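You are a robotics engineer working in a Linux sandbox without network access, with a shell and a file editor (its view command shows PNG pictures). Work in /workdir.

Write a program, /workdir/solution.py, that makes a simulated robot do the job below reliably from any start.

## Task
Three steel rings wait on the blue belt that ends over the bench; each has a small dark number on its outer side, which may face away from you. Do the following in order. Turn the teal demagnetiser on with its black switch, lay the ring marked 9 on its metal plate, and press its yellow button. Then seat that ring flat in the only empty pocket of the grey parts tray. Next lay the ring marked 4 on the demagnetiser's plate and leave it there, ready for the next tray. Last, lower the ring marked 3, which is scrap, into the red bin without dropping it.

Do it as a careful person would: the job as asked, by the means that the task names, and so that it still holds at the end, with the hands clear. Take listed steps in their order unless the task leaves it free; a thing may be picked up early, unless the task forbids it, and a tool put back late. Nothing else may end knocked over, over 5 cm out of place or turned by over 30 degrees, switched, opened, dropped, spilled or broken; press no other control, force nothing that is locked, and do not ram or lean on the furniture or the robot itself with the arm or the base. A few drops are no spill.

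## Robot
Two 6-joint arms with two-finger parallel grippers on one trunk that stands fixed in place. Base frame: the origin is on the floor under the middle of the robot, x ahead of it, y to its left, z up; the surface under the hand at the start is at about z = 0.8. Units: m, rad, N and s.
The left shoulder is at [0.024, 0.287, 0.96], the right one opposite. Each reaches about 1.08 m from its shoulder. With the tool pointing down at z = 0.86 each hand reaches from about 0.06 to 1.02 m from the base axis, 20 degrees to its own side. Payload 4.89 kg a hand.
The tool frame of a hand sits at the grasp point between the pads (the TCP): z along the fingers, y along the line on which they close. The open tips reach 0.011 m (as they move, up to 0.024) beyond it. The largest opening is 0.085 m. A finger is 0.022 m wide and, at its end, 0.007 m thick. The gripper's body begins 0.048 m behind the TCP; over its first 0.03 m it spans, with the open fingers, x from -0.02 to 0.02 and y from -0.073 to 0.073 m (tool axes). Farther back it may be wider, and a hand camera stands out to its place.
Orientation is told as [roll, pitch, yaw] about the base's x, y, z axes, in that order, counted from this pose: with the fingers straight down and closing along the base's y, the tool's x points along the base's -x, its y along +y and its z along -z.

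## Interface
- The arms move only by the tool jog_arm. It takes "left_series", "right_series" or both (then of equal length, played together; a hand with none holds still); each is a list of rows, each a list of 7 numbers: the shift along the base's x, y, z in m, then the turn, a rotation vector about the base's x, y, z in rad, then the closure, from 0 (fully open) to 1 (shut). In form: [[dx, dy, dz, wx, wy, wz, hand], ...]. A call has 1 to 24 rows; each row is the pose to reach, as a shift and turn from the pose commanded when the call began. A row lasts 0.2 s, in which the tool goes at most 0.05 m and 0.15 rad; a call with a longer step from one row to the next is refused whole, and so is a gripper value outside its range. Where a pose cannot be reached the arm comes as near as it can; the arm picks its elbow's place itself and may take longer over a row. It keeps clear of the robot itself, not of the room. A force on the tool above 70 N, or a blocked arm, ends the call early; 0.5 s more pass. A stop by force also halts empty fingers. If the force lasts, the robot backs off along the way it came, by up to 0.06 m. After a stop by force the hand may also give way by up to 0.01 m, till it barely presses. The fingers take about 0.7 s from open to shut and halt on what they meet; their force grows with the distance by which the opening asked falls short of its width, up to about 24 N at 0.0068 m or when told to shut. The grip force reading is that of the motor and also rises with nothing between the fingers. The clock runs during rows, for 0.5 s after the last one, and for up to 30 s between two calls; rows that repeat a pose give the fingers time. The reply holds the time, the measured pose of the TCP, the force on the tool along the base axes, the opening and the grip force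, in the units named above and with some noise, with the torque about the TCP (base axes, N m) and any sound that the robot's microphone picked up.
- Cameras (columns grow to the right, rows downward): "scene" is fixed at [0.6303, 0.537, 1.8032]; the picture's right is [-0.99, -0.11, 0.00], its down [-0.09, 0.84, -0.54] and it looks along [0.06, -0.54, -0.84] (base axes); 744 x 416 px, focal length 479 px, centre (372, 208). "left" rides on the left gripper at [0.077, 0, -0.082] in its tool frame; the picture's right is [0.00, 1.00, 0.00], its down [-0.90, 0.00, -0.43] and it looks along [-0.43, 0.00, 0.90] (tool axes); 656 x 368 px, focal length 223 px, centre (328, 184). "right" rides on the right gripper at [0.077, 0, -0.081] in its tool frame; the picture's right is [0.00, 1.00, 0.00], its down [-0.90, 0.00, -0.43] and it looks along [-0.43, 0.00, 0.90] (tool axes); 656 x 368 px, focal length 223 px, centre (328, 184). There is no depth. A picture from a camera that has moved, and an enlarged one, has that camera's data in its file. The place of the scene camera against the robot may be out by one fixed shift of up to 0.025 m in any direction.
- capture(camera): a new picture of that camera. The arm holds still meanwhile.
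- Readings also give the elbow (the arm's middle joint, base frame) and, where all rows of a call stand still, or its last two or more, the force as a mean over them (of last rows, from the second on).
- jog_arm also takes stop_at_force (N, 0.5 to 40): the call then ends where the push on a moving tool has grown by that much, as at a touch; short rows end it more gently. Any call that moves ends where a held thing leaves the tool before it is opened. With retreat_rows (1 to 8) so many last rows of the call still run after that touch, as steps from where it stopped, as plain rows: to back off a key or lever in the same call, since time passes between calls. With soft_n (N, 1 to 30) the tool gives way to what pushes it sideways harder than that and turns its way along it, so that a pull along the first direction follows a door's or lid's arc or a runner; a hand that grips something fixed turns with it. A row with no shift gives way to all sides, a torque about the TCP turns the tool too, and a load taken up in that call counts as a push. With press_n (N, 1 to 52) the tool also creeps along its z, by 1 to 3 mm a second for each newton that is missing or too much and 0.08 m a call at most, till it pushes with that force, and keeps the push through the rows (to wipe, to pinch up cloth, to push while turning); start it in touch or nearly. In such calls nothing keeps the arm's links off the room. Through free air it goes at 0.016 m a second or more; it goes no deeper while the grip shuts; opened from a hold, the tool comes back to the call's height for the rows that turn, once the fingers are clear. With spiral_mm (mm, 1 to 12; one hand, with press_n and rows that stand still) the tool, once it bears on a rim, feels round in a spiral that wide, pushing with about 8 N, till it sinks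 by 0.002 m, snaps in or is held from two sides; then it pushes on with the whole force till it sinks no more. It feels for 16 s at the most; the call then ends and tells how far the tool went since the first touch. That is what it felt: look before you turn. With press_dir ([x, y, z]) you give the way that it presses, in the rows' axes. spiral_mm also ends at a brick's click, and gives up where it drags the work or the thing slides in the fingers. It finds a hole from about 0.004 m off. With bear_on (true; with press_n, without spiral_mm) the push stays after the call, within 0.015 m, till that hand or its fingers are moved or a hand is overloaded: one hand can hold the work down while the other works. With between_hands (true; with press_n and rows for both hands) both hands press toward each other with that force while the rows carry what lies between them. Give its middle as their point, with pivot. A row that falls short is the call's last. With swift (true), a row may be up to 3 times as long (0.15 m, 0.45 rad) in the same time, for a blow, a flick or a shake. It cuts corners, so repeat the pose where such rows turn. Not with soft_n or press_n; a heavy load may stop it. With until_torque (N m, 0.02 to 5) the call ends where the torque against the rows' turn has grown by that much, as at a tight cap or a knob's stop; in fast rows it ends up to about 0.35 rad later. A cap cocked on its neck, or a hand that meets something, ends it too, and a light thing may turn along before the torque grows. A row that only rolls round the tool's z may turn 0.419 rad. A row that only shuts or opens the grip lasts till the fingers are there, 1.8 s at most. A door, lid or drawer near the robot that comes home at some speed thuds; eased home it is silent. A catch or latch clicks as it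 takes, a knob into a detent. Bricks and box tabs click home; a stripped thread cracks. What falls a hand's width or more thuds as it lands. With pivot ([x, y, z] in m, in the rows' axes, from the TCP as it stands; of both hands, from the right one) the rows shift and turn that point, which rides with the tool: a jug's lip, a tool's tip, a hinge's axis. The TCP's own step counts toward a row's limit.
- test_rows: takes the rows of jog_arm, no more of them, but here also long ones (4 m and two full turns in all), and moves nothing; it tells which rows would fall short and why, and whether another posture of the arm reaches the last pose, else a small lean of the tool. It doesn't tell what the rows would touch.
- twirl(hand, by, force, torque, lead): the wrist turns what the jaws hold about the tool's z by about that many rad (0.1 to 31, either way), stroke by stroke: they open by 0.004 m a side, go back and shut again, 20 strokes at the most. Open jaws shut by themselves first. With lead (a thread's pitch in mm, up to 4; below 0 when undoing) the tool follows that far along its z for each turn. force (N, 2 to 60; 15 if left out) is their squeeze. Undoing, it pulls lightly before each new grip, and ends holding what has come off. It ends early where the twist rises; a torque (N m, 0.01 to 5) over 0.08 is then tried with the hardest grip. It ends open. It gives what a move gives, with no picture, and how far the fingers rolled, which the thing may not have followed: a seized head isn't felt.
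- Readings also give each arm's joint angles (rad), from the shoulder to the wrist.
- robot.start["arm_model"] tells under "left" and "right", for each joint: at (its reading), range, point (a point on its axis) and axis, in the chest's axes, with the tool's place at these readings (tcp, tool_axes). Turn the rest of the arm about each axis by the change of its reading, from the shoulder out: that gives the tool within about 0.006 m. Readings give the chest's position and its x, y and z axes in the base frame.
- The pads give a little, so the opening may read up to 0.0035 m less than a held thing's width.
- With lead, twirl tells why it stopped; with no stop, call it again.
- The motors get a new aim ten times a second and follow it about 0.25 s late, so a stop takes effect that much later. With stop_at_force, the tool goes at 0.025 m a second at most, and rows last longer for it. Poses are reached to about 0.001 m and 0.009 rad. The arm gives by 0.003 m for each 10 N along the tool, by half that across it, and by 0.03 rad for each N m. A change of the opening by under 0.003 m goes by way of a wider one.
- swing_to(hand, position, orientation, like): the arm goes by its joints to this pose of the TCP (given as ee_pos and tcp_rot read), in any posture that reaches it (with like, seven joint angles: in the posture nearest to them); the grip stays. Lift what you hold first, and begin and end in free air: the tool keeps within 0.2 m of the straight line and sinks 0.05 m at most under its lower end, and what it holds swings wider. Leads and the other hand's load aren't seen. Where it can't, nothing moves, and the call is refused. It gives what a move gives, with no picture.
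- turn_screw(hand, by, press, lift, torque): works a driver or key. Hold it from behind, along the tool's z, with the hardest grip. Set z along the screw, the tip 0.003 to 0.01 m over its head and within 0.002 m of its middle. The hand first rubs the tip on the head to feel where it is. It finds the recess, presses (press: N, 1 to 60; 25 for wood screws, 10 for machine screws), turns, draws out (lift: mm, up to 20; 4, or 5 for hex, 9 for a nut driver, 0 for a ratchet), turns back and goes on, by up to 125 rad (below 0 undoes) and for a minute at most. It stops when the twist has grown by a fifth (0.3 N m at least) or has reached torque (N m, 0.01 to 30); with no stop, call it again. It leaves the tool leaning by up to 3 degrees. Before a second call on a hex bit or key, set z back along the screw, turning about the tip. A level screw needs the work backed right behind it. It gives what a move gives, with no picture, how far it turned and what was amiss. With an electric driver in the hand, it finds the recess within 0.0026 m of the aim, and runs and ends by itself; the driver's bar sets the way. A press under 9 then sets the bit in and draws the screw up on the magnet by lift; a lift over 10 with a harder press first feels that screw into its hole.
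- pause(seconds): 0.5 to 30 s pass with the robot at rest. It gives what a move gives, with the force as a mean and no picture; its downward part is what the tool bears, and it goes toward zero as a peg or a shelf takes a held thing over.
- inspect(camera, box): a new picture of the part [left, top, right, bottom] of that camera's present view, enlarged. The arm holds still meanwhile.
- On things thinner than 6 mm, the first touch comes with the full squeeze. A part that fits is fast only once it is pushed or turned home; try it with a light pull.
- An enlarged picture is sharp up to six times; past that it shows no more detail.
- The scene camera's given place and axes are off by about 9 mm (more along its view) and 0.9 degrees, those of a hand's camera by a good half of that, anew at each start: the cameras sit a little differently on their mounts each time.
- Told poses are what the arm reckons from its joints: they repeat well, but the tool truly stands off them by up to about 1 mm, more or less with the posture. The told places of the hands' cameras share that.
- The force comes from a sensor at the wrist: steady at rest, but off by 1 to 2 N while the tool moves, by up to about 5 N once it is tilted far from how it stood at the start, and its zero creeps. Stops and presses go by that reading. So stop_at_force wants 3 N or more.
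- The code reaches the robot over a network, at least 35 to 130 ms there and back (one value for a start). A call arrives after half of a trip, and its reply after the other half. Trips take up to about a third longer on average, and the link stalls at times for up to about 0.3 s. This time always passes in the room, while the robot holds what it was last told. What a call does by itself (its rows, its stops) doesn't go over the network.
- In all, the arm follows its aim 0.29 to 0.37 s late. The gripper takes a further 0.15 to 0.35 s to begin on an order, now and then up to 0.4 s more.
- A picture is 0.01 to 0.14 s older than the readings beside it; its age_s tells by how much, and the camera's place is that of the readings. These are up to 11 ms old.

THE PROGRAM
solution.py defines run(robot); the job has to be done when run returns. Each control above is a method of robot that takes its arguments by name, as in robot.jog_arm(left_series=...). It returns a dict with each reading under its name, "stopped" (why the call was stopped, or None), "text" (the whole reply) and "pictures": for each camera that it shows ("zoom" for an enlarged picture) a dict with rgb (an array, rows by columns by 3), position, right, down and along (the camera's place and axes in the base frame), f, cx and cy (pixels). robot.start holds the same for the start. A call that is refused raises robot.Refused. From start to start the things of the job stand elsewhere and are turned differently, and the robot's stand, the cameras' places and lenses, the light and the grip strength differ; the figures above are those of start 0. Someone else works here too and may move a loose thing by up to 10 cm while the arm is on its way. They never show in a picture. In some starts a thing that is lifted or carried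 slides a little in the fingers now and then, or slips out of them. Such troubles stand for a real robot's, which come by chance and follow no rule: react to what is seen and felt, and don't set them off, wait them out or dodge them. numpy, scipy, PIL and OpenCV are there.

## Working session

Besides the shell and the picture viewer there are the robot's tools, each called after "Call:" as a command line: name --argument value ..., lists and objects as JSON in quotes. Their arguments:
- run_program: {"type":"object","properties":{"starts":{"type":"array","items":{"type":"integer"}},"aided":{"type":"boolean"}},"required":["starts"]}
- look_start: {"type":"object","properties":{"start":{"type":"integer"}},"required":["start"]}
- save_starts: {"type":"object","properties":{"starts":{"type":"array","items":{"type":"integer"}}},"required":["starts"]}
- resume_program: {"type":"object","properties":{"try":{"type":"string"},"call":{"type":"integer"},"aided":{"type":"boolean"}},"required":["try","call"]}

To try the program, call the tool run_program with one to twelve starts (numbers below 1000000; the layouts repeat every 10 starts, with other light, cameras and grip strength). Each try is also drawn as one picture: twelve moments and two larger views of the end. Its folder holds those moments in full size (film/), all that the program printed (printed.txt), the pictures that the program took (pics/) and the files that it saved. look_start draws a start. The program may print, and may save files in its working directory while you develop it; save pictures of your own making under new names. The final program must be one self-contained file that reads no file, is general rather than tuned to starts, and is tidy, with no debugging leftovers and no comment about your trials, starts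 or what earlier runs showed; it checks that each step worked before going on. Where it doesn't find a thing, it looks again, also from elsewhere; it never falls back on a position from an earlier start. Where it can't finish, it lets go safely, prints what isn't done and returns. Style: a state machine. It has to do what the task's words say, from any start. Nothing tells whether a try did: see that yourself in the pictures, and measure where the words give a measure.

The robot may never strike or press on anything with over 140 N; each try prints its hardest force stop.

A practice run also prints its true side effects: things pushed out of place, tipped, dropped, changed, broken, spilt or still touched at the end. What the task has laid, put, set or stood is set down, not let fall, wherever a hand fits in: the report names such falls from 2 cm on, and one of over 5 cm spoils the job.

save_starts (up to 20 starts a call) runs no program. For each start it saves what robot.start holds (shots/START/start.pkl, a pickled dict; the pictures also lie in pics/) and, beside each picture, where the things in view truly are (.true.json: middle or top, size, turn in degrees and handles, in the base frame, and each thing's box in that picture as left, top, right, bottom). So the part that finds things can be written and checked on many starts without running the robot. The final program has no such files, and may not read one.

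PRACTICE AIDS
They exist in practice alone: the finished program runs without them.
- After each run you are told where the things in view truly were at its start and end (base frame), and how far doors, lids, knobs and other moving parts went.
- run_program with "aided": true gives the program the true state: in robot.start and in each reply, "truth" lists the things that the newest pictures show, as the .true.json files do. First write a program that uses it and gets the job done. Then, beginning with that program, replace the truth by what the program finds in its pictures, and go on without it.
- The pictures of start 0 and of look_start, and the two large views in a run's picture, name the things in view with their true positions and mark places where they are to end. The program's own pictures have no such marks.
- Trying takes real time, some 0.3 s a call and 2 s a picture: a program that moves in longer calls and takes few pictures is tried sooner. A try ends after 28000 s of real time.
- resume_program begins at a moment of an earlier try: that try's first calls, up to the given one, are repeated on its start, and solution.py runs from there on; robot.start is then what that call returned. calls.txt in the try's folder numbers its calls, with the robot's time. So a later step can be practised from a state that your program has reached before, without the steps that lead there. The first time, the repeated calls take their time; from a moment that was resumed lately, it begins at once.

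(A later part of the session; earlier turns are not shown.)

```bash
cd /workdir && wc -l src/*.py dbg.py && cat mk.sh && cat src/10_head.py src/20_view.py src/30_ring.py
```

```text
   77 src/10_head.py
   97 src/20_view.py
  167 src/30_ring.py
   80 src/35_digits.py
  243 src/40_things.py
  193 src/50_arm.py
  711 src/60_job.py
   33 dbg.py
 1601 total
#!/bin/bash
cd /workdir; cat src/*.py > solution.py; [ "$1" = final ] || cat dbg.py >> solution.py; python3 -c "import solution"
"""Demagnetise ring 9 and seat it in the tray, lay ring 4 on the plate, scrap ring 3.

A hand pose is [x, y, z, heading, lean]: heading is the way that the hand's camera side
faces, and lean tips the fingers that way about the (always level) closing line.
"""
import itertools
from dataclasses import dataclass, field

import cv2
import numpy as np
from scipy import ndimage, optimize
from scipy.spatial.transform import Rotation

rad = np.radians
UP = np.array([0.0, 0.0, 1.0])

# Nominal heights of the work place; the cameras and the touch refine them.
BENCH_Z = 0.80
BELT_Z = BENCH_Z + 0.080
POCKET_Z = BENCH_Z + 0.005
CASE_Z = BENCH_Z + 0.047
PLATE_Z = BENCH_Z + 0.050
CARRY_Z = BENCH_Z + 0.175

# Shapes of the things.
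RING_R, RING_H = 0.040, 0.026
HOLE_R, HOLE_CIRCLE = 0.0022, 0.0341
HOLE_ANGLES = rad([-30.0, 30.0, 90.0, 150.0, 210.0])
HOLES = HOLE_CIRCLE * np.c_[np.cos(HOLE_ANGLES), np.sin(HOLE_ANGLES), np.zeros(5)]
POCKET_PITCH = 0.093
BIN_SIZE = np.array([0.235, 0.150, 0.125])

# The gripper.
MAX_OPENING = 0.085
CAMERA_IN_TOOL = np.array([0.077, 0.0, -0.082])
CAMERA_AXES_IN_TOOL = np.array([[0.0, -0.903, -0.429], [1.0, 0.0, 0.0], [0.0, -0.429, 0.903]])


class Trouble(Exception):
    """A step did not work out; it may be tried again."""


def turn(vector):
    return Rotation.from_rotvec(vector).as_matrix()


def unit(angle):
    return np.array([np.cos(angle), np.sin(angle), 0.0])


def bearing(vector):
    return float(np.arctan2(vector[1], vector[0]))


def wrap(angle, period=2 * np.pi):
    return (angle + period / 2) % period - period / 2


def gap(a, b):
    """Level distance between two places."""
    return float(np.hypot(a[0] - b[0], a[1] - b[1]))


def make_pose(place, heading, lean=0.0):
    return np.array([place[0], place[1], place[2], heading, lean], float)


def raised(pose, z):
    return np.array([pose[0], pose[1], z, pose[3], pose[4]])


def tool_axes(pose):
    ahead, c, s = unit(pose[3]), np.cos(pose[4]), np.sin(pose[4])
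    x, z = c * ahead + s * UP, s * ahead - c * UP
    return np.column_stack([x, np.cross(z, x), z])


# ---------------------------------------------------------------- pictures

@dataclass
class View:
    """A picture with its pinhole camera; the columns of axes are right, down and along."""
    rgb: np.ndarray
    position: np.ndarray
    axes: np.ndarray
    f: float
    centre: np.ndarray

    @classmethod
    def of(cls, picture):
        axes = np.column_stack([picture[k] for k in ("right", "down", "along")]).astype(float)
        u, _, vt = np.linalg.svd(axes)
        return cls(np.asarray(picture["rgb"], np.uint8), np.array(picture["position"], float), u @ vt,
                   float(picture["f"]), np.array([picture["cx"], picture["cy"]], float) - 0.5)

    def remounted(self, mount):
        """The same picture with the camera shifted and turned on its mount."""
        return View(self.rgb, self.position + self.axes @ mount[:3], self.axes @ turn(mount[3:]),
                    self.f, self.centre)

    @property
    def size(self):
        return np.array(self.rgb.shape[1::-1])

    def local(self, points):
        return (np.asarray(points, float) - self.position) @ self.axes

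    def project(self, points):
        local = self.local(points)
        return self.centre + self.f * local[..., :2] / np.maximum(local[..., 2:], 1e-3)

    def on_level(self, pixels, z):
        pixels = np.asarray(pixels, float)
        rays = np.concatenate([(pixels - self.centre) / self.f, np.ones_like(pixels[..., :1])], -1)
        rays = rays @ self.axes.T
        return self.position + rays * (z - self.position[2]) / np.minimum(rays[..., 2:], -1e-3)

    def shows(self, points, margin=0):
        pixels = self.project(points)
        return np.all((pixels >= margin) & (pixels <= self.size - 1 - margin), axis=-1)

    def grey(self):
        return self.rgb.astype(np.float32).mean(axis=2)

    def sample(self, image, points):
        """Values of an image of this view at a 2D array of points; zero outside the frame."""
        pixels = np.clip(self.project(points), -10, 5000).astype(np.float32)
        return cv2.remap(image, pixels[..., 0], pixels[..., 1], cv2.INTER_LINEAR)


class Plan:
    """A level grid on which pictures are redrawn as seen from straight above."""

    def __init__(self, low, high, z, step):
        self.low, self.z, self.step = np.array(low[:2], float), z, step
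        x, y = np.meshgrid(np.arange(low[0], high[0], step), np.arange(low[1], high[1], step))
        self.points = np.stack([x, y, np.full_like(x, z)], -1)

    @classmethod
    def around(cls, place, half, step):
        return cls(place[:2] - half, place[:2] + half, place[2], step)

    def place(self, cell):
        """The place of a (column, row) cell."""
        return np.append(self.low + np.asarray(cell, float) * self.step, self.z)


def disc(radius):
    size = 2 * int(round(radius)) + 1
    return cv2.getStructuringElement(cv2.MORPH_ELLIPSE, (size, size))


def hue_mask(rgb, low, high, saturation, value=30):
    """Pixels with a hue from low up to high degrees, once the picture's colour cast is taken out."""
    smooth = cv2.GaussianBlur(rgb.astype(np.float32), (0, 0), 0.7)
    some = smooth[::4, ::4].reshape(-1, 3)
    greys = some[(np.ptp(some, axis=1) < 0.22 * some.max(axis=1)) & (some.max(axis=1) > 70)]
    if len(greys) > 0.1 * len(some):
        smooth /= np.median(greys / greys.mean(axis=1, keepdims=True), axis=0)
    hue, strength, brightness = cv2.split(cv2.cvtColor(smooth, cv2.COLOR_RGB2HSV))
    within = (hue - low) % 360 <= (high - low) % 360
    return (within & (strength >= saturation) & (brightness >= value)).astype(np.uint8)


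def blobs(mask):
    """The connected parts of a mask as arrays of (column, row) cells, the largest first."""
    labels, _ = ndimage.label(mask)
    parts = []
    for number, window in enumerate(ndimage.find_objects(labels), 1):
        cells = np.argwhere(labels[window] == number)[:, ::-1] + (window[1].start, window[0].start)
        parts.append(cells.astype(np.float32))
    return sorted(parts, key=len, reverse=True)


# ---------------------------------------------------------------- rings

@dataclass
class Sighting:
    """A ring's pose: the middle of its top face and its axes, z being that face's normal."""
    top: np.ndarray
    axes: np.ndarray

    @property
    def middle(self):
        return self.top - self.axes[:, 2] * RING_H / 2

    @property
    def yaw(self):
        return bearing(self.axes[:, 0])

    @property
    def tilt(self):
        return float(np.arccos(np.clip(self.axes[2, 2], -1, 1)))

    def points(self, local):
        return self.top + local @ self.axes.T

    def wall(self, angles, depth, radius=RING_R):
        """Points at these angles round the ring, so far under its top face."""
        angles, depth, radius = np.broadcast_arrays(angles, depth, radius)
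        return self.points(np.stack([radius * np.cos(angles), radius * np.sin(angles), -depth], -1))


def dark_spots(view, plan):
    """Places on the plan that look like the black holes in a ring's top face."""
    grey = view.grey()
    scale = view.f * plan.step / max(view.local(plan.points.mean(axis=(0, 1)))[2], 0.05)
    if scale > 1.5:
        grey = cv2.GaussianBlur(grey, (0, 0), 0.4 * scale)
    flat = cv2.GaussianBlur(view.sample(grey, plan.points), (0, 0), 0.0006 / plan.step)
    reach = 1.5 * HOLE_R / plan.step
    round_about = np.sort([np.roll(flat, (round(reach * np.sin(a)), round(reach * np.cos(a))), (0, 1))
                           for a in np.arange(8) * np.pi / 4], axis=0)
    contrast = (round_about[1] - flat) / (round_about[1] + 12)
    contrast = cv2.GaussianBlur(np.maximum(contrast, 0), (0, 0), 0.0007 / plan.step)
    peaks = np.argwhere((contrast > 0.16) & (contrast == cv2.dilate(contrast, disc(0.004 / plan.step))))
    peaks = peaks[np.argsort(-contrast[tuple(peaks.T)])[:400]]
    return plan.points[tuple(peaks.T)]


def hole_patterns(spots):
    """Rough ring poses on which four or five of the spots fall, the best first."""
    spots_2d = spots[:, 0] + 1j * spots[:, 1]
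    model = HOLES[:, 0] + 1j * HOLES[:, 1]
    spacing = np.abs(spots_2d[:, None] - spots_2d) / HOLE_CIRCLE
    first, second = np.nonzero((spacing > 0.8) & (spacing < 1.25))
    found = []
    for k in range(4):
        twist = (spots_2d[second] - spots_2d[first]) / (model[k + 1] - model[k])
        expected = spots_2d[first, None] + twist[:, None] * (model - model[k])
        misses = np.abs(expected[..., None] - spots_2d)
        for nearest, miss in zip(misses.argmin(axis=2), misses.min(axis=2)):
            hit = miss < 0.0045
            if hit.sum() >= 4:
                found.append((np.minimum(miss, 0.008).sum(), np.nonzero(hit)[0], spots[nearest[hit]]))
    return [(which, places) for _, which, places in sorted(found, key=lambda item: item[0])]


def fit_holes(view, which, pixels, guess, stiffness):
    """The pose that puts these holes on these pixels; stiffness holds its tilt near the guess."""
    def pose(v):
        return Sighting(guess.top + v[:3], guess.axes @ turn(v[3:]))

    metres = view.local(guess.top)[2] / view.f

    def misses(v):
        miss = (view.project(pose(v).points(HOLES[which])) - pixels).ravel() * metres
        return np.append(miss, stiffness * v[3:5]) * 1000

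    fit = optimize.least_squares(misses, np.zeros(6), method="lm")
    return pose(fit.x), float(np.abs(fit.fun[:-2]).max()) / 1000


def centre_holes(view, grey, ring):
    """Which holes show plainly near where this pose has them, and their exact pixels."""
    span = np.linspace(-0.004, 0.004, 33)
    patch = np.stack([*np.meshgrid(span, span), np.zeros((33, 33))], -1)
    radius = np.linalg.norm(patch, axis=-1)
    which, pixels = [], []
    for k, hole in enumerate(HOLES):
        points = ring.points(hole + patch)
        if not view.shows(points[::32, ::32]).all():
            continue
        values = view.sample(grey, points)
        core = np.percentile(values[radius < 0.002], 20)
        rim = np.percentile(values[(radius > 0.0028) & (radius < 0.0038)], 35)
        if rim - core < 0.25 * (rim + 12):
            continue
        weight = np.clip((rim - values) / (rim - core) * 2.5 - 1.0, 0, 1) * (radius < 0.0034)
        if 0.4 < weight.sum() * (span[1] - span[0]) ** 2 / (np.pi * HOLE_R ** 2) < 1.5:
            which.append(k)
            pixels.append(view.project(np.tensordot(weight, points, 2) / weight.sum()))
    return which, np.array(pixels)


def outline_share(view, grey, ring):
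    """The share of the top face's outer edge that shows as an edge in the picture."""
    angles = np.linspace(0, 2 * np.pi, 72, endpoint=False)[:, None]
    points = ring.wall(angles, 0.0005, RING_R + np.linspace(-0.002, 0.002, 9))
    values = view.sample(grey, points)[view.shows(points).all(axis=1)]
    if len(values) < 36:
        return 0.0
    return float(np.mean(np.ptp(values, axis=1) > 0.12 * (values.max(axis=1) + 30)))


def settle_ring(view, grey, ring):
    """Sharpen a rough pose on the holes; None if no ring is there."""
    pixel = view.local(ring.top)[2] / view.f
    stiffness = 0.002 if pixel < 0.0005 else 0.02
    for _ in range(3):
        which, pixels = centre_holes(view, grey, ring)
        if len(which) < 4:
            return None
        ring, miss = fit_holes(view, which, pixels, ring, stiffness)
    if miss > 0.0003 + 0.4 * pixel or outline_share(view, grey, ring) < 0.7:
        return None
    # Of the six places on the hole circle, one has no hole; with four holes that must be made sure.
    blank = view.sample(grey, ring.wall(rad([[-90.0, -98.0, -82.0]]), 0.0, HOLE_CIRCLE))[0]
    return None if blank[0] < 0.5 * blank[1:].min() else ring


def find_rings(view, plan):
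    """All rings in the picture whose top face is near the plan's level."""
    spots = dark_spots(view, plan)
    if len(spots) < 4:
        return []
    grey, rings = view.grey(), []
    for which, places in hole_patterns(spots)[:80]:
        model = HOLES[which, 0] + 1j * HOLES[which, 1]
        twist, middle = np.polyfit(model, places[:, 0] + 1j * places[:, 1], 1)
        rough = Sighting(np.array([middle.real, middle.imag, plan.z]), turn(UP * np.angle(twist)))
        if any(gap(view.on_level(view.project(ring.top), plan.z), rough.top) < 0.03 for ring in rings):
            continue
        rough, miss = fit_holes(view, which, view.project(places), rough, 0.004)
        ring = settle_ring(view, grey, rough) if miss < 0.002 else None
        if ring is not None:
            rings.append(ring)
    return rings


def fit_mount(tracks):
    """A hand camera's error on its mount, from level rings that it saw from several poses.

    Each track lists (view, sighting) of one ring, both by the camera's told place.
    Gives the error and the typical misfit that remains.
    """
    def misses(mount):
        out = []
        for track in tracks:
            tops = []
            for view, ring in track:
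                true = view.remounted(mount)
                tops.append(true.position + true.axes @ view.local(ring.top))
                out.append((true.axes @ view.axes.T @ ring.axes[:, 2])[:2] / rad(1.0))
            out.append((tops - np.mean(tops, axis=0)).ravel() / 0.0004)
        return np.concatenate(out + [mount[:3] / 0.005, mount[3:] / rad(0.5)])

    fit = optimize.least_squares(misses, np.zeros(6), x_scale=0.005, loss="soft_l1")
    return fit.x, float(np.sqrt(np.mean(fit.fun ** 2)))
```

```bash
cd /workdir && cat src/35_digits.py src/40_things.py
```

```text
# ---------------------------------------------------------------- the numbers on the rings

# Pen strokes of upright hand-written digits, in mm to the right and downward.
STROKES = {
    3: [[(-3.6, -7.4), (-1.9, -8.9), (0.3, -9.6), (2.3, -8.9), (3.2, -6.9), (2.8, -4.9), (1.0, -2.6), (-0.7, -0.9),
         (1.3, 0.9), (3.2, 3.1), (3.7, 5.4), (2.8, 8.1), (0.5, 9.6), (-1.7, 9.1), (-3.5, 7.4)]],
    4: [[(0.7, -9.0), (-4.0, 2.7), (4.2, 2.7)], [(2.0, -3.7), (1.7, 9.0)]],
    9: [[(3.4, -6.1), (0.9, -7.9), (-1.4, -7.9), (-3.0, -5.9), (-3.0, -2.6), (-1.4, -0.6), (0.7, -0.9), (2.4, -3.4),
         (3.4, -6.1), (2.2, -2.1), (0.1, 3.1), (-1.9, 6.4), (-3.5, 7.9)]],
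}
WALL_STEP = 0.0005
WALL_ANGLES = np.linspace(0, 2 * np.pi, round(2 * np.pi * RING_R / WALL_STEP), endpoint=False)
WALL_DEPTHS = np.arange(0.001, RING_H - 0.002, WALL_STEP)
GLYPH_WIDTH, GLYPH_HEIGHT = 35, 42
SECTORS = np.arange(72) * 2 * np.pi / 72


def glyphs(digit):
    """Pictures of a digit in several slants and sizes, on the grid of the unrolled wall."""
    fine = 4
    middle = np.array([GLYPH_WIDTH, GLYPH_HEIGHT]) * fine / 2
    for slant, wide, tall in itertools.product((0.0, 0.15, 0.3, 0.45), (1.0, 1.2), (0.9, 1.0)):
        canvas = np.zeros((GLYPH_HEIGHT * fine, GLYPH_WIDTH * fine), np.uint8)
        for stroke in STROKES[digit]:
            line = np.array(stroke) @ [[wide, 0], [-slant * tall, tall]] * 0.001 / WALL_STEP * fine + middle
            cv2.polylines(canvas, [np.round(line).astype(np.int32)], False, 255, 2 * fine)
        small = cv2.resize(canvas, (GLYPH_WIDTH, GLYPH_HEIGHT), interpolation=cv2.INTER_AREA)
        yield cv2.GaussianBlur(small.astype(np.float32), (0, 0), 1.1)


GLYPHS = {digit: list(glyphs(digit)) for digit in STROKES}


def facing(ring, angles, eye):
    """How squarely the wall faces the eye at these angles: 1 head-on, 0 edge-on."""
    points = ring.wall(angles, RING_H / 2)
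    sight = eye - points
    return np.sum((points - ring.middle) * sight, axis=-1) / RING_R / np.linalg.norm(sight, axis=-1)


def digit_likeness(view, ring):
    """For each digit, how well the best place on the ring's visible wall resembles it."""
    start = bearing(ring.axes.T @ (view.position - ring.top)) + np.pi
    angles = start + WALL_ANGLES
    points = ring.wall(angles[None, :], WALL_DEPTHS[:, None])
    usable = np.nonzero((facing(ring, angles, view.position) > 0.15) & view.shows(points).all(axis=0))[0]
    if len(usable) < GLYPH_WIDTH:
        return dict.fromkeys(GLYPHS, 0.0)
    points = points[:, usable[0]:usable[-1] + 1]
    wall = np.log(cv2.GaussianBlur(view.sample(cv2.GaussianBlur(view.grey(), (0, 0), 0.6), points), (0, 0), 0.6) + 8)
    ink = cv2.GaussianBlur(np.minimum(cv2.morphologyEx(wall, cv2.MORPH_BLACKHAT, disc(4)), 0.5), (0, 0), 0.8)
    return {digit: max(float(cv2.matchTemplate(ink, glyph, cv2.TM_CCOEFF_NORMED).max()) for glyph in variants)
            for digit, variants in GLYPHS.items()}


def behind_fingers(view, pixels):
    """Whether the open fingers may cover these pixels of a hand camera's whole picture."""
    aside = np.abs(pixels[..., 0] - view.centre[0]) / view.f
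    below = (pixels[..., 1] - view.centre[1]) / view.f
    return below > np.interp(aside, [0.32, 0.34, 0.56, 0.80, 1.50], [0.74, 0.06, 0.06, 0.32, 0.48])


def past_fingers(view, points):
    return view.shows(points, 6) & ~behind_fingers(view, view.project(points))


def legible_sectors(view, ring, others):
    """The sectors of a ring's wall in which this view would show a whole digit well."""
    if not past_fingers(view, ring.wall(SECTORS[::6, None], np.array([0.0, RING_H]))).all():
        return np.zeros(len(SECTORS), bool)
    sharp = facing(ring, SECTORS, view.position) > max(0.3, view.local(ring.top)[2])
    feet = ring.wall(SECTORS, RING_H - 0.003)
    for other in others:
        rays = view.position - feet
        rise = max(other.top[2] - feet[0, 2], 0.0) / rays[:, 2:]
        for share in (0.5, 1.0):
            sharp &= np.linalg.norm((feet + share * rise * rays - other.top)[:, :2], axis=1) > RING_R
    return ndimage.minimum_filter1d(sharp, 5, mode="wrap")


# ---------------------------------------------------------------- the other things

def teal(rgb):
    return hue_mask(rgb, 145, 195, 0.14)


def blue(rgb):
    return hue_mask(rgb, 212, 250, 0.52, 45)


def red(rgb):
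    return hue_mask(rgb, 335, 18, 0.33)


def yellow(rgb):
    return hue_mask(rgb, 35, 70, 0.35, 90)


def coloured_patch(view, colour, z, least_area):
    """The middle of the largest patch of a colour on the bench, or None."""
    plan = Plan((0.15, -0.7), (1.1, 0.6), z, 0.004)
    parts = blobs(view.sample(colour(view.rgb), plan.points))
    if not parts or len(parts[0]) * plan.step ** 2 < least_area:
        return None
    return plan.place(cv2.minAreaRect(parts[0])[0])


@dataclass
class Block:
    """An upright box that the gripper has to keep out of; its place is the middle of its top."""
    top: np.ndarray
    heading: float
    half: tuple
    rounding: float = 0.0

    def distance(self, points):
        local = np.abs((points - self.top) @ turn(UP * self.heading)[:, :2]) - self.half
        aside = np.linalg.norm(np.maximum(local, 0), axis=-1) + np.minimum(local.max(axis=-1), 0) - self.rounding
        return np.maximum(aside, points[..., 2] - self.top[2])


@dataclass
class Belt:
    """The blue belt: the middle of its near end, and the way from there along it."""
    end: np.ndarray
    heading: float
    half_width = 0.06

    def place(self, along, aside=0.0, above=0.0):
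        return self.end + along * unit(self.heading) + aside * unit(self.heading + np.pi / 2) + above * UP

    def local(self, place):
        return (place[:3] - self.end) @ turn(UP * self.heading)

    def carries(self, ring):
        along, aside, above = self.local(ring.top)
        return along > 0 and abs(aside) < self.half_width and abs(above - RING_H) < 0.02

    def blocks(self):
        """Its body, its end stop and the two posts of its light barrier."""
        posts = [Block(self.place(0.03, side * 0.077, 0.021), self.heading, (0.014, 0.007)) for side in (-1, 1)]
        return [Block(self.place(0.6, 0, -0.002), self.heading, (0.6, 0.07)),
                Block(self.place(-0.009, 0, 0.015), self.heading, (0.005, 0.072)), *posts]


def find_belt(view):
    """The blue strip of the belt's width that lies over the bench, or None."""
    plan = Plan((0.3, -0.7), (1.0, 0.5), BELT_Z, 0.003)
    points = plan.points[view.sample(blue(view.rgb), plan.points) > 0]
    if len(points) * plan.step ** 2 < 0.012:
        return None
    edges = np.arange(-1.5, 1.5, 0.002)
    half = round(Belt.half_width / 0.002)
    window = np.r_[-2 * np.ones(8), np.ones(2 * half), -2 * np.ones(8)]

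    def best_strip(heading):
        score = np.convolve(np.histogram(points @ unit(heading + np.pi / 2), edges)[0], window, "same")
        return score.max(), heading, edges[score.argmax()]

    score, heading, aside = max(best_strip(heading) for heading in rad(np.arange(-45, 45.5, 0.5)))
    along = points[np.abs(points @ unit(heading + np.pi / 2) - aside) < Belt.half_width] @ unit(heading)
    if score * plan.step ** 2 < 0.012 or np.ptp(along) < 0.25:
        return None
    end = (np.sort(along)[12] - 0.005) * unit(heading) + aside * unit(heading + np.pi / 2) + BELT_Z * UP
    return Belt(end, heading)


@dataclass
class Demagnetiser:
    plate: np.ndarray
    button: np.ndarray
    switch: np.ndarray
    button_height = 0.014
    handle_height = 0.030
    throw = rad(-60)

    @property
    def off_bearing(self):
        """The way that the switch points when it is off."""
        return bearing(self.switch - self.plate) - np.pi / 2

    def blocks(self):
        middle = self.plate + 0.045 * unit(self.off_bearing + np.pi / 2)
        return [Block(middle - 0.002 * UP, self.off_bearing, (0.085, 0.12)),
                Block(self.switch + self.handle_height * UP, 0.0, (0, 0), 0.018),
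                Block(self.button + self.button_height * UP, 0.0, (0, 0), 0.015)]


def find_button(view, near):
    """The foot of the yellow button, or None."""
    plan = Plan.around(np.append(near[:2], CASE_Z + Demagnetiser.button_height - 0.002), 0.16, 0.001)
    for part in blobs(view.sample(yellow(view.rgb), plan.points)):
        (_, _), sides, _ = cv2.minAreaRect(part)
        if 0.014 < min(sides) * plan.step and max(sides) * plan.step < 0.034:
            return np.append(plan.place(part.mean(axis=0))[:2], CASE_Z)
    return None


def find_knob(view, near, half, step):
    """The foot of the switch, found as a black disc of its size, or None."""
    plan = Plan.around(np.append(near[:2], CASE_Z + 0.009), half, step)
    grey = view.sample(view.grey(), plan.points)
    case = view.sample(teal(view.rgb), plan.points) > 0
    if not case.any():
        return None
    dark = ndimage.binary_fill_holes(cv2.morphologyEx(
        (grey < 0.68 * np.median(grey[case])).astype(np.uint8), cv2.MORPH_CLOSE, disc(0.0015 / step)))
    depth = ndimage.distance_transform_edt(dark) * step
    beside_case = cv2.dilate(case.astype(np.uint8), disc(0.012 / step)) > 0
    places = [plan.place(part.mean(axis=0)) for part in blobs(depth > 0.011)
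              if len(part) * step ** 2 < 0.0003 and beside_case[tuple(part.astype(int).T[::-1])].any()]
    return np.append(min(places, key=lambda place: gap(place, near))[:2], CASE_Z) if places else None


def find_demagnetiser(view, near):
    """The plate, found as the large gap in the teal case, and the controls; or None."""
    plan = Plan.around(np.append(near[:2], PLATE_Z), 0.22, 0.001)
    case = view.sample(teal(view.rgb), plan.points)
    parts = blobs(cv2.morphologyEx(case, cv2.MORPH_CLOSE, disc(3)))
    button = find_button(view, near)
    if not parts or button is None:
        return None
    whole = cv2.fillConvexPoly(np.zeros_like(case), cv2.convexHull(parts[0].astype(np.int32)), 1)
    plates = blobs(cv2.morphologyEx(whole & (1 - case), cv2.MORPH_OPEN, disc(25)))
    switch = find_knob(view, button, 0.09, 0.001)
    if not plates or switch is None:
        return None
    middle, sides, _ = cv2.minAreaRect(plates[0])
    if not 0.105 < min(sides) * plan.step <= max(sides) * plan.step < 0.15:
        return None
    return Demagnetiser(plan.place(middle), button, switch)


def switch_bearing(view, foot):
    """The way that the white line on the switch's handle points, or None."""
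    angles = rad(np.arange(0.0, 360.0, 2.0))
    rays = np.array([unit(a) for a in angles])[:, None, :] * np.linspace(0.005, 0.010, 11)[:, None]
    bright = view.sample(view.grey(), foot + Demagnetiser.handle_height * UP + rays).mean(axis=1)
    if bright.max() < 1.6 * np.median(bright):
        return None
    weight = np.maximum(bright - (bright.max() + np.median(bright)) / 2, 0)
    return float(np.angle(weight @ np.exp(1j * angles)))


@dataclass
class Tray:
    """The middle of the empty pocket's floor, the way its walls run and the rings in the others."""
    pocket: np.ndarray
    heading: float
    rings: list


def find_tray(rings):
    """The one free place in the two by three grid that five of these rings stand on, or None."""
    level = [ring for ring in rings if abs(ring.top[2] - POCKET_Z - RING_H) < 0.015 and ring.tilt < rad(6)]
    for five in itertools.combinations(level, 5):
        spots = np.array([complex(*ring.top[:2]) for ring in five])
        steps = (spots[:, None] - spots).ravel()
        steps = steps[np.abs(np.abs(steps) - POCKET_PITCH) < 0.012]
        if len(steps) < 10:
            continue
        step = POCKET_PITCH * np.exp(1j * np.angle(np.sum(steps ** 4)) / 4)
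        cells = np.round((spots - spots[0]) / step)
        free = [complex(i, j) for i in range(int(cells.real.min()), int(cells.real.max()) + 1)
                for j in range(int(cells.imag.min()), int(cells.imag.max()) + 1) if complex(i, j) not in cells]
        step, origin = np.polyfit(cells, spots, 1)
        if len(free) == 1 and np.abs(origin + step * cells - spots).max() < 0.007:
            pocket = origin + step * free[0]
            return Tray(np.array([pocket.real, pocket.imag, POCKET_Z]), float(np.angle(step)), list(five))
    return None


@dataclass
class Bin:
    """The red bin: the middle of its foot and the way to its low front wall."""
    foot: np.ndarray
    heading: float
    front_height = 0.065
    floor_height = 0.004

    def panels(self):
        """The corners of its floor and of its four walls."""
        corners = np.array([[1, 1, 0], [-1, 1, 0], [-1, -1, 0], [1, -1, 0]]) * BIN_SIZE / 2
        heights = [BIN_SIZE[2]] * 3 + [self.front_height]
        walls = [[a, b, b + h * UP, a + h * UP] for a, b, h in zip(corners, np.roll(corners, -1, 0), heights)]
        return self.foot + np.array([corners, *walls]) @ turn(UP * self.heading).T

    def block(self):
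        return Block(self.foot + BIN_SIZE[2] * UP, self.heading, BIN_SIZE[:2] / 2)

    def holds(self, place):
        return self.block().distance(place) < 0


def find_bin(view, near, hidden):
    """Fit the bin's outline to the red in a picture, leaving out the hidden pixels; None if it won't fit."""
    seen = cv2.morphologyEx(red(view.rgb), cv2.MORPH_CLOSE, disc(2)) & ~hidden
    worth = np.where(hidden, 0, np.where(seen, 1, -1)).astype(np.float32)

    def cover(v):
        mask = np.zeros_like(seen)
        for panel in view.project(Bin(np.array([v[0], v[1], BENCH_Z]), v[2]).panels()):
            cv2.fillConvexPoly(mask, np.round(np.clip(panel, -3000, 3000) * 16).astype(np.int32), 1, shift=4)
        return mask

    def misfit(v):
        return -cv2.mean(worth, cover(v))[0] * cv2.countNonZero(cover(v))

    def refine(start, size):
        simplex = start + np.vstack([np.zeros(3), np.diag([size, size, 8 * size])])
        return optimize.minimize(misfit, start, method="Nelder-Mead",
                                 options={"initial_simplex": simplex, "xatol": size / 40, "fatol": 30})

    rough = min((refine(np.array([near[0], near[1], heading]), 0.04) for heading in np.arange(6) * np.pi / 3),
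                key=lambda fit: fit.fun).x
    best = min((refine(rough + [0, 0, flip], 0.008) for flip in (0, np.pi)), key=lambda fit: fit.fun).x
    covered = cover(best) & ~hidden
    both = np.count_nonzero(covered & seen)
    if both < 2500 or both < 0.9 * np.count_nonzero(covered) or both < 0.8 * len(blobs(seen)[0]):
        return None
    return Bin(np.array([best[0], best[1], BENCH_Z]), best[2])
```

```bash
cd /workdir && cat src/50_arm.py dbg.py an3.py
```

```text
# ---------------------------------------------------------------- arms

class Chain:
    """An arm's kinematics, to tell beforehand which poses it reaches."""

    def __init__(self, model, chest):
        self.used = [i for i, (low, high) in enumerate(model["range"]) if high > low]
        self.rest = np.array(model["at"])[self.used]
        self.points = np.array(model["point"])[self.used] + chest
        self.axes = np.array(model["axis"])[self.used]
        self.tcp = np.array(model["tcp"]) + chest
        self.tool = np.array(model["tool_axes"]).T
        self.low, self.high = np.array(model["range"])[self.used].T + [[0.05], [-0.05]]
        self.low[2] = 0.2
        self.base = self.points[0]
        self.sense = self.axes[0, 2]

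    def forward(self, joints):
        """The tool's place and axes, and each joint's point and axis."""
        spins = Rotation.from_rotvec(self.axes * (joints - self.rest)[:, None]).as_matrix()
        axes, shift, points, lines = np.eye(3), np.zeros(3), [], []
        for point, line, spin in zip(self.points, self.axes, spins):
            points.append(axes @ point + shift)
            lines.append(axes @ line)
            axes = axes @ spin
            shift = points[-1] - axes @ point
        return axes @ self.tcp + shift, axes @ self.tool, np.array(points), np.array(lines)

    def solve(self, pose, joints):
        """The joint angles near these for a pose, or None."""
        wanted = tool_axes(pose)
        for _ in range(25):
            tcp, axes, points, lines = self.forward(joints)
            error = np.append(pose[:3] - tcp, 0.3 * Rotation.from_matrix(wanted @ axes.T).as_rotvec())
            if np.linalg.norm(error) < 5e-4:
                return joints if np.all((joints > self.low) & (joints < self.high)) else None
            jacobian = np.vstack([np.cross(lines, tcp - points).T, 0.3 * lines.T])
            step = np.linalg.solve(jacobian.T @ jacobian + 1e-5 * np.eye(6), jacobian.T @ error)
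            joints = joints + step * min(1.0, 0.5 / np.abs(step).max())
            joints[2] = max(joints[2], 0.1)
        return None

    def azimuth(self, place):
        """The bearing of the arm's plane when the hand is at this place."""
        offset = (self.tcp - self.base) @ self.axes[1]
        return bearing(place[:2] - self.base[:2]) - np.arcsin(np.clip(offset / gap(place, self.base), -1, 1))

    def unwound(self, pose):
        """The pose with its heading counted the way that the wrist can turn to it."""
        azimuth = self.azimuth(pose)
        return make_pose(pose, azimuth + (pose[3] - azimuth) % (2 * np.pi), pose[4])

    def reaches(self, pose):
        pose = self.unwound(pose)
        azimuth = self.azimuth(pose)
        roll = self.sense * (azimuth + np.pi - pose[3])
        return self.solve(pose, np.array([self.sense * azimuth, 0.3, 1.5, 1.7, 1.57, roll])) is not None

    def follows(self, poses, joints):
        """Whether the arm can go in straight lines through these poses."""
        for a, b in zip(poses, poses[1:]):
            for share in np.linspace(0, 1, 2 + int(stride(a, b) / 0.08))[1:]:
                joints = self.solve(a + share * (b - a), joints)
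                if joints is None:
                    return False
        return True


def stride(a, b):
    """The length of a move, a turn counting as the shift that takes equally long."""
    return max(np.linalg.norm(b[:3] - a[:3]), np.hypot(*(b[3:] - a[3:])) / 3)


class Hand:
    """One arm with its gripper and its camera."""

    def __init__(self, robot, side):
        self.robot, self.side = robot, side
        self.reading = robot.start
        self.chain = Chain(robot.start["arm_model"][side], np.array(robot.start["chest position"]))
        self.closure = 0.0
        self.mount = np.zeros(6)
        self.calibrated = False
        self.frame = View.of(robot.start["pictures"][side])

    def read(self, name):
        return np.array(self.reading[f"{self.side}_{name}"], float)

    @property
    def joints(self):
        return self.read("joint angles")[self.chain.used]

    @property
    def axes(self):
        return Rotation.from_euler("xyz", self.read("tcp_rot")).as_matrix() @ np.diag([-1.0, 1.0, -1.0])

    @property
    def pose(self):
        axes, joints = self.axes, self.joints
        heading = bearing(axes[:, 1]) + np.pi / 2
        by_joints = self.chain.sense * (joints[0] - joints[5]) + np.pi
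        lean = np.arctan2(axes[:, 2] @ unit(heading), -axes[2, 2])
        return make_pose(self.read("ee_pos"), by_joints + wrap(heading - by_joints), lean)

    def jog(self, poses, **options):
        """Play these poses as rows; gives why the call was stopped, or None."""
        place, axes = self.read("ee_pos"), self.axes
        rows = [[*(pose[:3] - place), *Rotation.from_matrix(tool_axes(pose) @ axes.T).as_rotvec(), self.closure]
                for pose in poses]
        self.reading = self.robot.jog_arm(**{f"{self.side}_series": np.array(rows).tolist()}, **options)
        return self.reading["stopped"]

    def line(self, goal, step=0.04, **options):
        """Go straight to a pose, setting off and arriving gently; gives why it stopped, or None."""
        start = self.pose
        goal = self.chain.unwound(goal)
        pieces = int(np.ceil(max(stride(start, goal) / (18 * step), abs(goal[3] - start[3]) / 2.6, 1e-6)))
        for piece in range(1, pieces + 1):
            a, b = self.pose, start + (goal - start) * piece / pieces
            count = max(1, int(np.ceil(stride(a, b) / step)))
            pace = np.ones(count) if options or count < 2 else np.r_[0.33, 0.67, np.ones(count - 1), 0.67, 0.33]
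            stopped = self.jog([a + share * (b - a) for share in np.cumsum(pace) / pace.sum()], **options)
            if stopped:
                return stopped
        return None

    def move(self, goal, step=0.04):
        """A straight move through free air, which has to arrive."""
        stopped = self.line(goal, step)
        if stopped or np.linalg.norm(self.pose[:3] - goal[:3]) > 0.006:
            raise Trouble(f"the {self.side} hand did not get to its pose ({stopped})")

    def route(self, goal):
        """Poses that lead to the goal at a clear height, drawing the arm in to turn if need be."""
        start, goal = self.pose, self.chain.unwound(goal)
        first, last = (raised(pose, max(pose[2], CARRY_Z)) for pose in (start, goal))

        def drawn_in(pose, radius):
            out = gap(pose, self.chain.base)
            place = pose[:3] - unit(bearing(pose[:3] - self.chain.base)) * (out - np.clip(out, 0.5, radius))
            return make_pose(place, pose[3] + self.chain.azimuth(place) - self.chain.azimuth(pose), pose[4])

        detours = [[]]
        for radius in (0.85, 0.68):
            a, b = drawn_in(first, radius), drawn_in(last, radius)
            detours += [[b], [a], [a, b]]
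        for detour in detours:
            poses = [start, first, *detour, last, goal]
            if self.chain.follows(poses, self.joints):
                return [b for a, b in zip(poses, poses[1:]) if stride(a, b) > 5e-4]
        return None

    def travel(self, goal, step=0.04):
        poses = self.route(goal)
        if poses is None:
            raise Trouble(f"the {self.side} hand finds no way to {np.round(goal, 2)}")
        for pose in poses:
            self.move(pose, step)

    def set_opening(self, opening):
        self.closure = float(np.clip(1 - opening / MAX_OPENING, 0, 1))
        self.reading = self.robot.jog_arm(**{f"{self.side}_series": [[0.0] * 6 + [self.closure]] * 2})

    def look(self):
        picture = self.robot.capture(camera=self.side)["pictures"][self.side]
        return View.of(picture).remounted(self.mount)

    def camera_at(self, pose):
        """The view that the camera would have at this pose, without a picture of its own."""
        axes = tool_axes(pose)
        return View(self.frame.rgb, pose[:3] + axes @ CAMERA_IN_TOOL, axes @ CAMERA_AXES_IN_TOOL,
                    self.frame.f, self.frame.centre).remounted(self.mount)

    def zoom(self, place, half):
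        """An enlarged picture of a level square of this half width round a place, or None."""
        view = self.camera_at(self.pose)
        box = enlarging_box(view, place, half)
        if box is None:
            return None
        return View.of(self.robot.inspect(camera=self.side, box=box)["pictures"]["zoom"]).remounted(self.mount)


def enlarging_box(view, place, half):
    """The part of a picture that holds a ring-high disc with this top and radius, or None."""
    rim = place + half * np.array([unit(a) for a in np.arange(12) * np.pi / 6])
    pixels = view.project(np.vstack([rim, rim - UP * RING_H]))
    low = np.clip(np.floor(pixels.min(axis=0)), 0, view.size)
    high = np.clip(np.ceil(pixels.max(axis=0)), 0, view.size)
    if not view.shows(place) or np.min(high - low) < 12:
        return None
    return [int(v) for v in (*low, *high)]




# ======== development tracing (not part of the final program)
import time as _time, functools as _ft
def _trace():
    def wrapm(cls,name,show):
        f=getattr(cls,name)
        @_ft.wraps(f)
        def g(self,*a,**k):
            t=_time.process_time(); r=f(self,*a,**k)
            try: m=show(self,a,k,r)
            except Exception as e: m='dbg err %r'%e
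            if m: print('   .',name,m,'cpu %.1f'%(_time.process_time()-t) if _time.process_time()-t>1 else '')
            return r
        setattr(cls,name,g)
    P=lambda p:'[%.4f %.4f %.4f | %.0f %.1f]'%(*p[:3],np.degrees(p[3]),np.degrees(p[4]))
    S=lambda s:'(%.4f %.4f %.4f y%.0f t%.1f)'%(*s.top,np.degrees(s.yaw),np.degrees(s.tilt))
    wrapm(Hand,'jog',lambda s,a,k,r:'%s t=%.0f %s F%s M%s op %.4f %s %s %s'%(s.side[0],s.reading['clock'],P(s.pose),s.read('ft_force'),s.read('moment'),s.read('opening'),k or '',(r or '')[:110],[l for l in s.reading['text'].split('\n') if 'sound' in l or 'heard' in l] or '') if (k or r or s.closure>0) else None)
    wrapm(Hand,'set_opening',lambda s,a,k,r:'%s t=%.0f %s -> %.4f grip %.1f F%s'%(s.side[0],s.reading['clock'],a,s.read('opening'),s.read('grasp_force'),s.read('ft_force')))
    wrapm(Job,'sight',lambda s,a,k,r:S(r[1]) if r else 'None at %s'%a[1].round(3))
    wrapm(Job,'calibrate',lambda s,a,k,r:'%s %s'%((a[0].mount[:3]*1000).round(1),np.degrees(a[0].mount[3:]).round(2)))
    wrapm(Job,'locate_tray',lambda s,a,k,r:'%s %.1f'%(s.tray.pocket.round(4),np.degrees(s.tray.heading)))
    wrapm(Job,'locate_bin',lambda s,a,k,r:'%s %.1f'%(s.bin.foot.round(4),np.degrees(s.bin.heading)))
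    wrapm(Job,'locate_demagnetiser',lambda s,a,k,r:str([v.round(4) for v in vars(s.demagnetiser).values()]))
    wrapm(Job,'locate_belt_rings',lambda s,a,k,r:'%s %s'%(s.belt.end.round(3),[S(x.seen) for x in s.rings]))
    wrapm(Job,'read_switch',lambda s,a,k,r:'%s %.0f'%(s.demagnetiser.switch.round(4),np.degrees(r)))
    wrapm(Job,'read_from_here',lambda s,a,k,r:'%s %s'%(P(s.right.pose),[([int(100*v) for v in x.likeness.values()],int(x.searched.sum())) for x in s.rings]))
    wrapm(Job,'plan',lambda s,a,k,r:'%s %s pick %.0f lean %.0f drop %.0f'%(a[1].name,r.hand.side,np.degrees(r.pick_heading),np.degrees(r.lean),np.degrees(r.seat_heading)) if r else a[1].name+' None')
    wrapm(Job,'holding_pose',lambda s,a,k,r:P(r))
    wrapm(Job,'best_reading_pose',lambda s,a,k,r:None if r is not None else 'None')
    wrapm(Job,'search',lambda s,a,k,r:S(a[0].seen))
    wrapm(Job,'recheck',lambda s,a,k,r:'moved' if r else None)
_trace()
import sys,pickle,time,json
from solution import *
for s in (1,2,4):
    log=[(t,View(**d),g) for t,d,g in pickle.load(open(f'runs/006_start{s}/log.pkl','rb'))]
    obs=[]
    for t,v,g in log:
        if t.startswith('ring') or t=='cal':
            r=find_rings(v,Plan.around(g[:3]+[0,0,0.013],0.06,0.0007))
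            if r: obs.append((t,v,g,r[0]))
    m,res=fit_mount([[(v,r) for t,v,g,r in obs if t=='cal' and r]])
    print([(t[-1],[int(100*x) for x in digit_likeness(v,r).values()]) for t,v,g,r in obs])
    L={t:(v,g) for t,v,g in log}
    print(find_belt(L['belt'][0].remounted(m)))
    v=L['bench'][0]; p=coloured_patch(v,teal,CASE_Z,0.005); d=find_demagnetiser(v,p); print(d)
    k=find_knob(L["switch"][0],d.switch,0.04,0.00025); print(k,switch_bearing(L["switch"][0],k))
    t=find_tray(find_rings(L['pocket'][0],Plan([0.42,-0.05],[0.8,0.45],0.831,0.0007))); print(t.pocket,t.heading)
    v=L['bin'][0].remounted(m); t0=time.time(); b=find_bin(v,coloured_patch(v,red,0.87,0.005),np.zeros(v.rgb.shape[:2],bool)); print(b and (b.foot.round(4),np.degrees(b.heading)),time.time()-t0)
for s in range(20):
    st=pickle.load(open(f'shots/{s}/start.pkl','rb'))
    T={t['name']:t for c in ['scene','left','right'] for t in json.load(open(f'shots/{s}/pics/000_{c}.true.json'))['things']}
    out=[]
    for c in ['scene','left','right']:
        v=View.of(st['pictures'][c])
        p=coloured_patch(v,teal,CASE_Z,0.008); q=coloured_patch(v,red,0.87,0.012); b=find_belt(v)
        B=T['reject bin']; B=B.get('top',B.get('centre')); P=np.array(T['demagnetiser plate']['top'])
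        out.append((None if p is None else int(1000*gap(p,P+[0,0.045,0])),None if q is None else int(1000*gap(q,B)),b and (int(1000*gap(b.end,P+[-0.3,-0.41,0])),round(np.degrees(b.heading)))))
    print(s,out)
```

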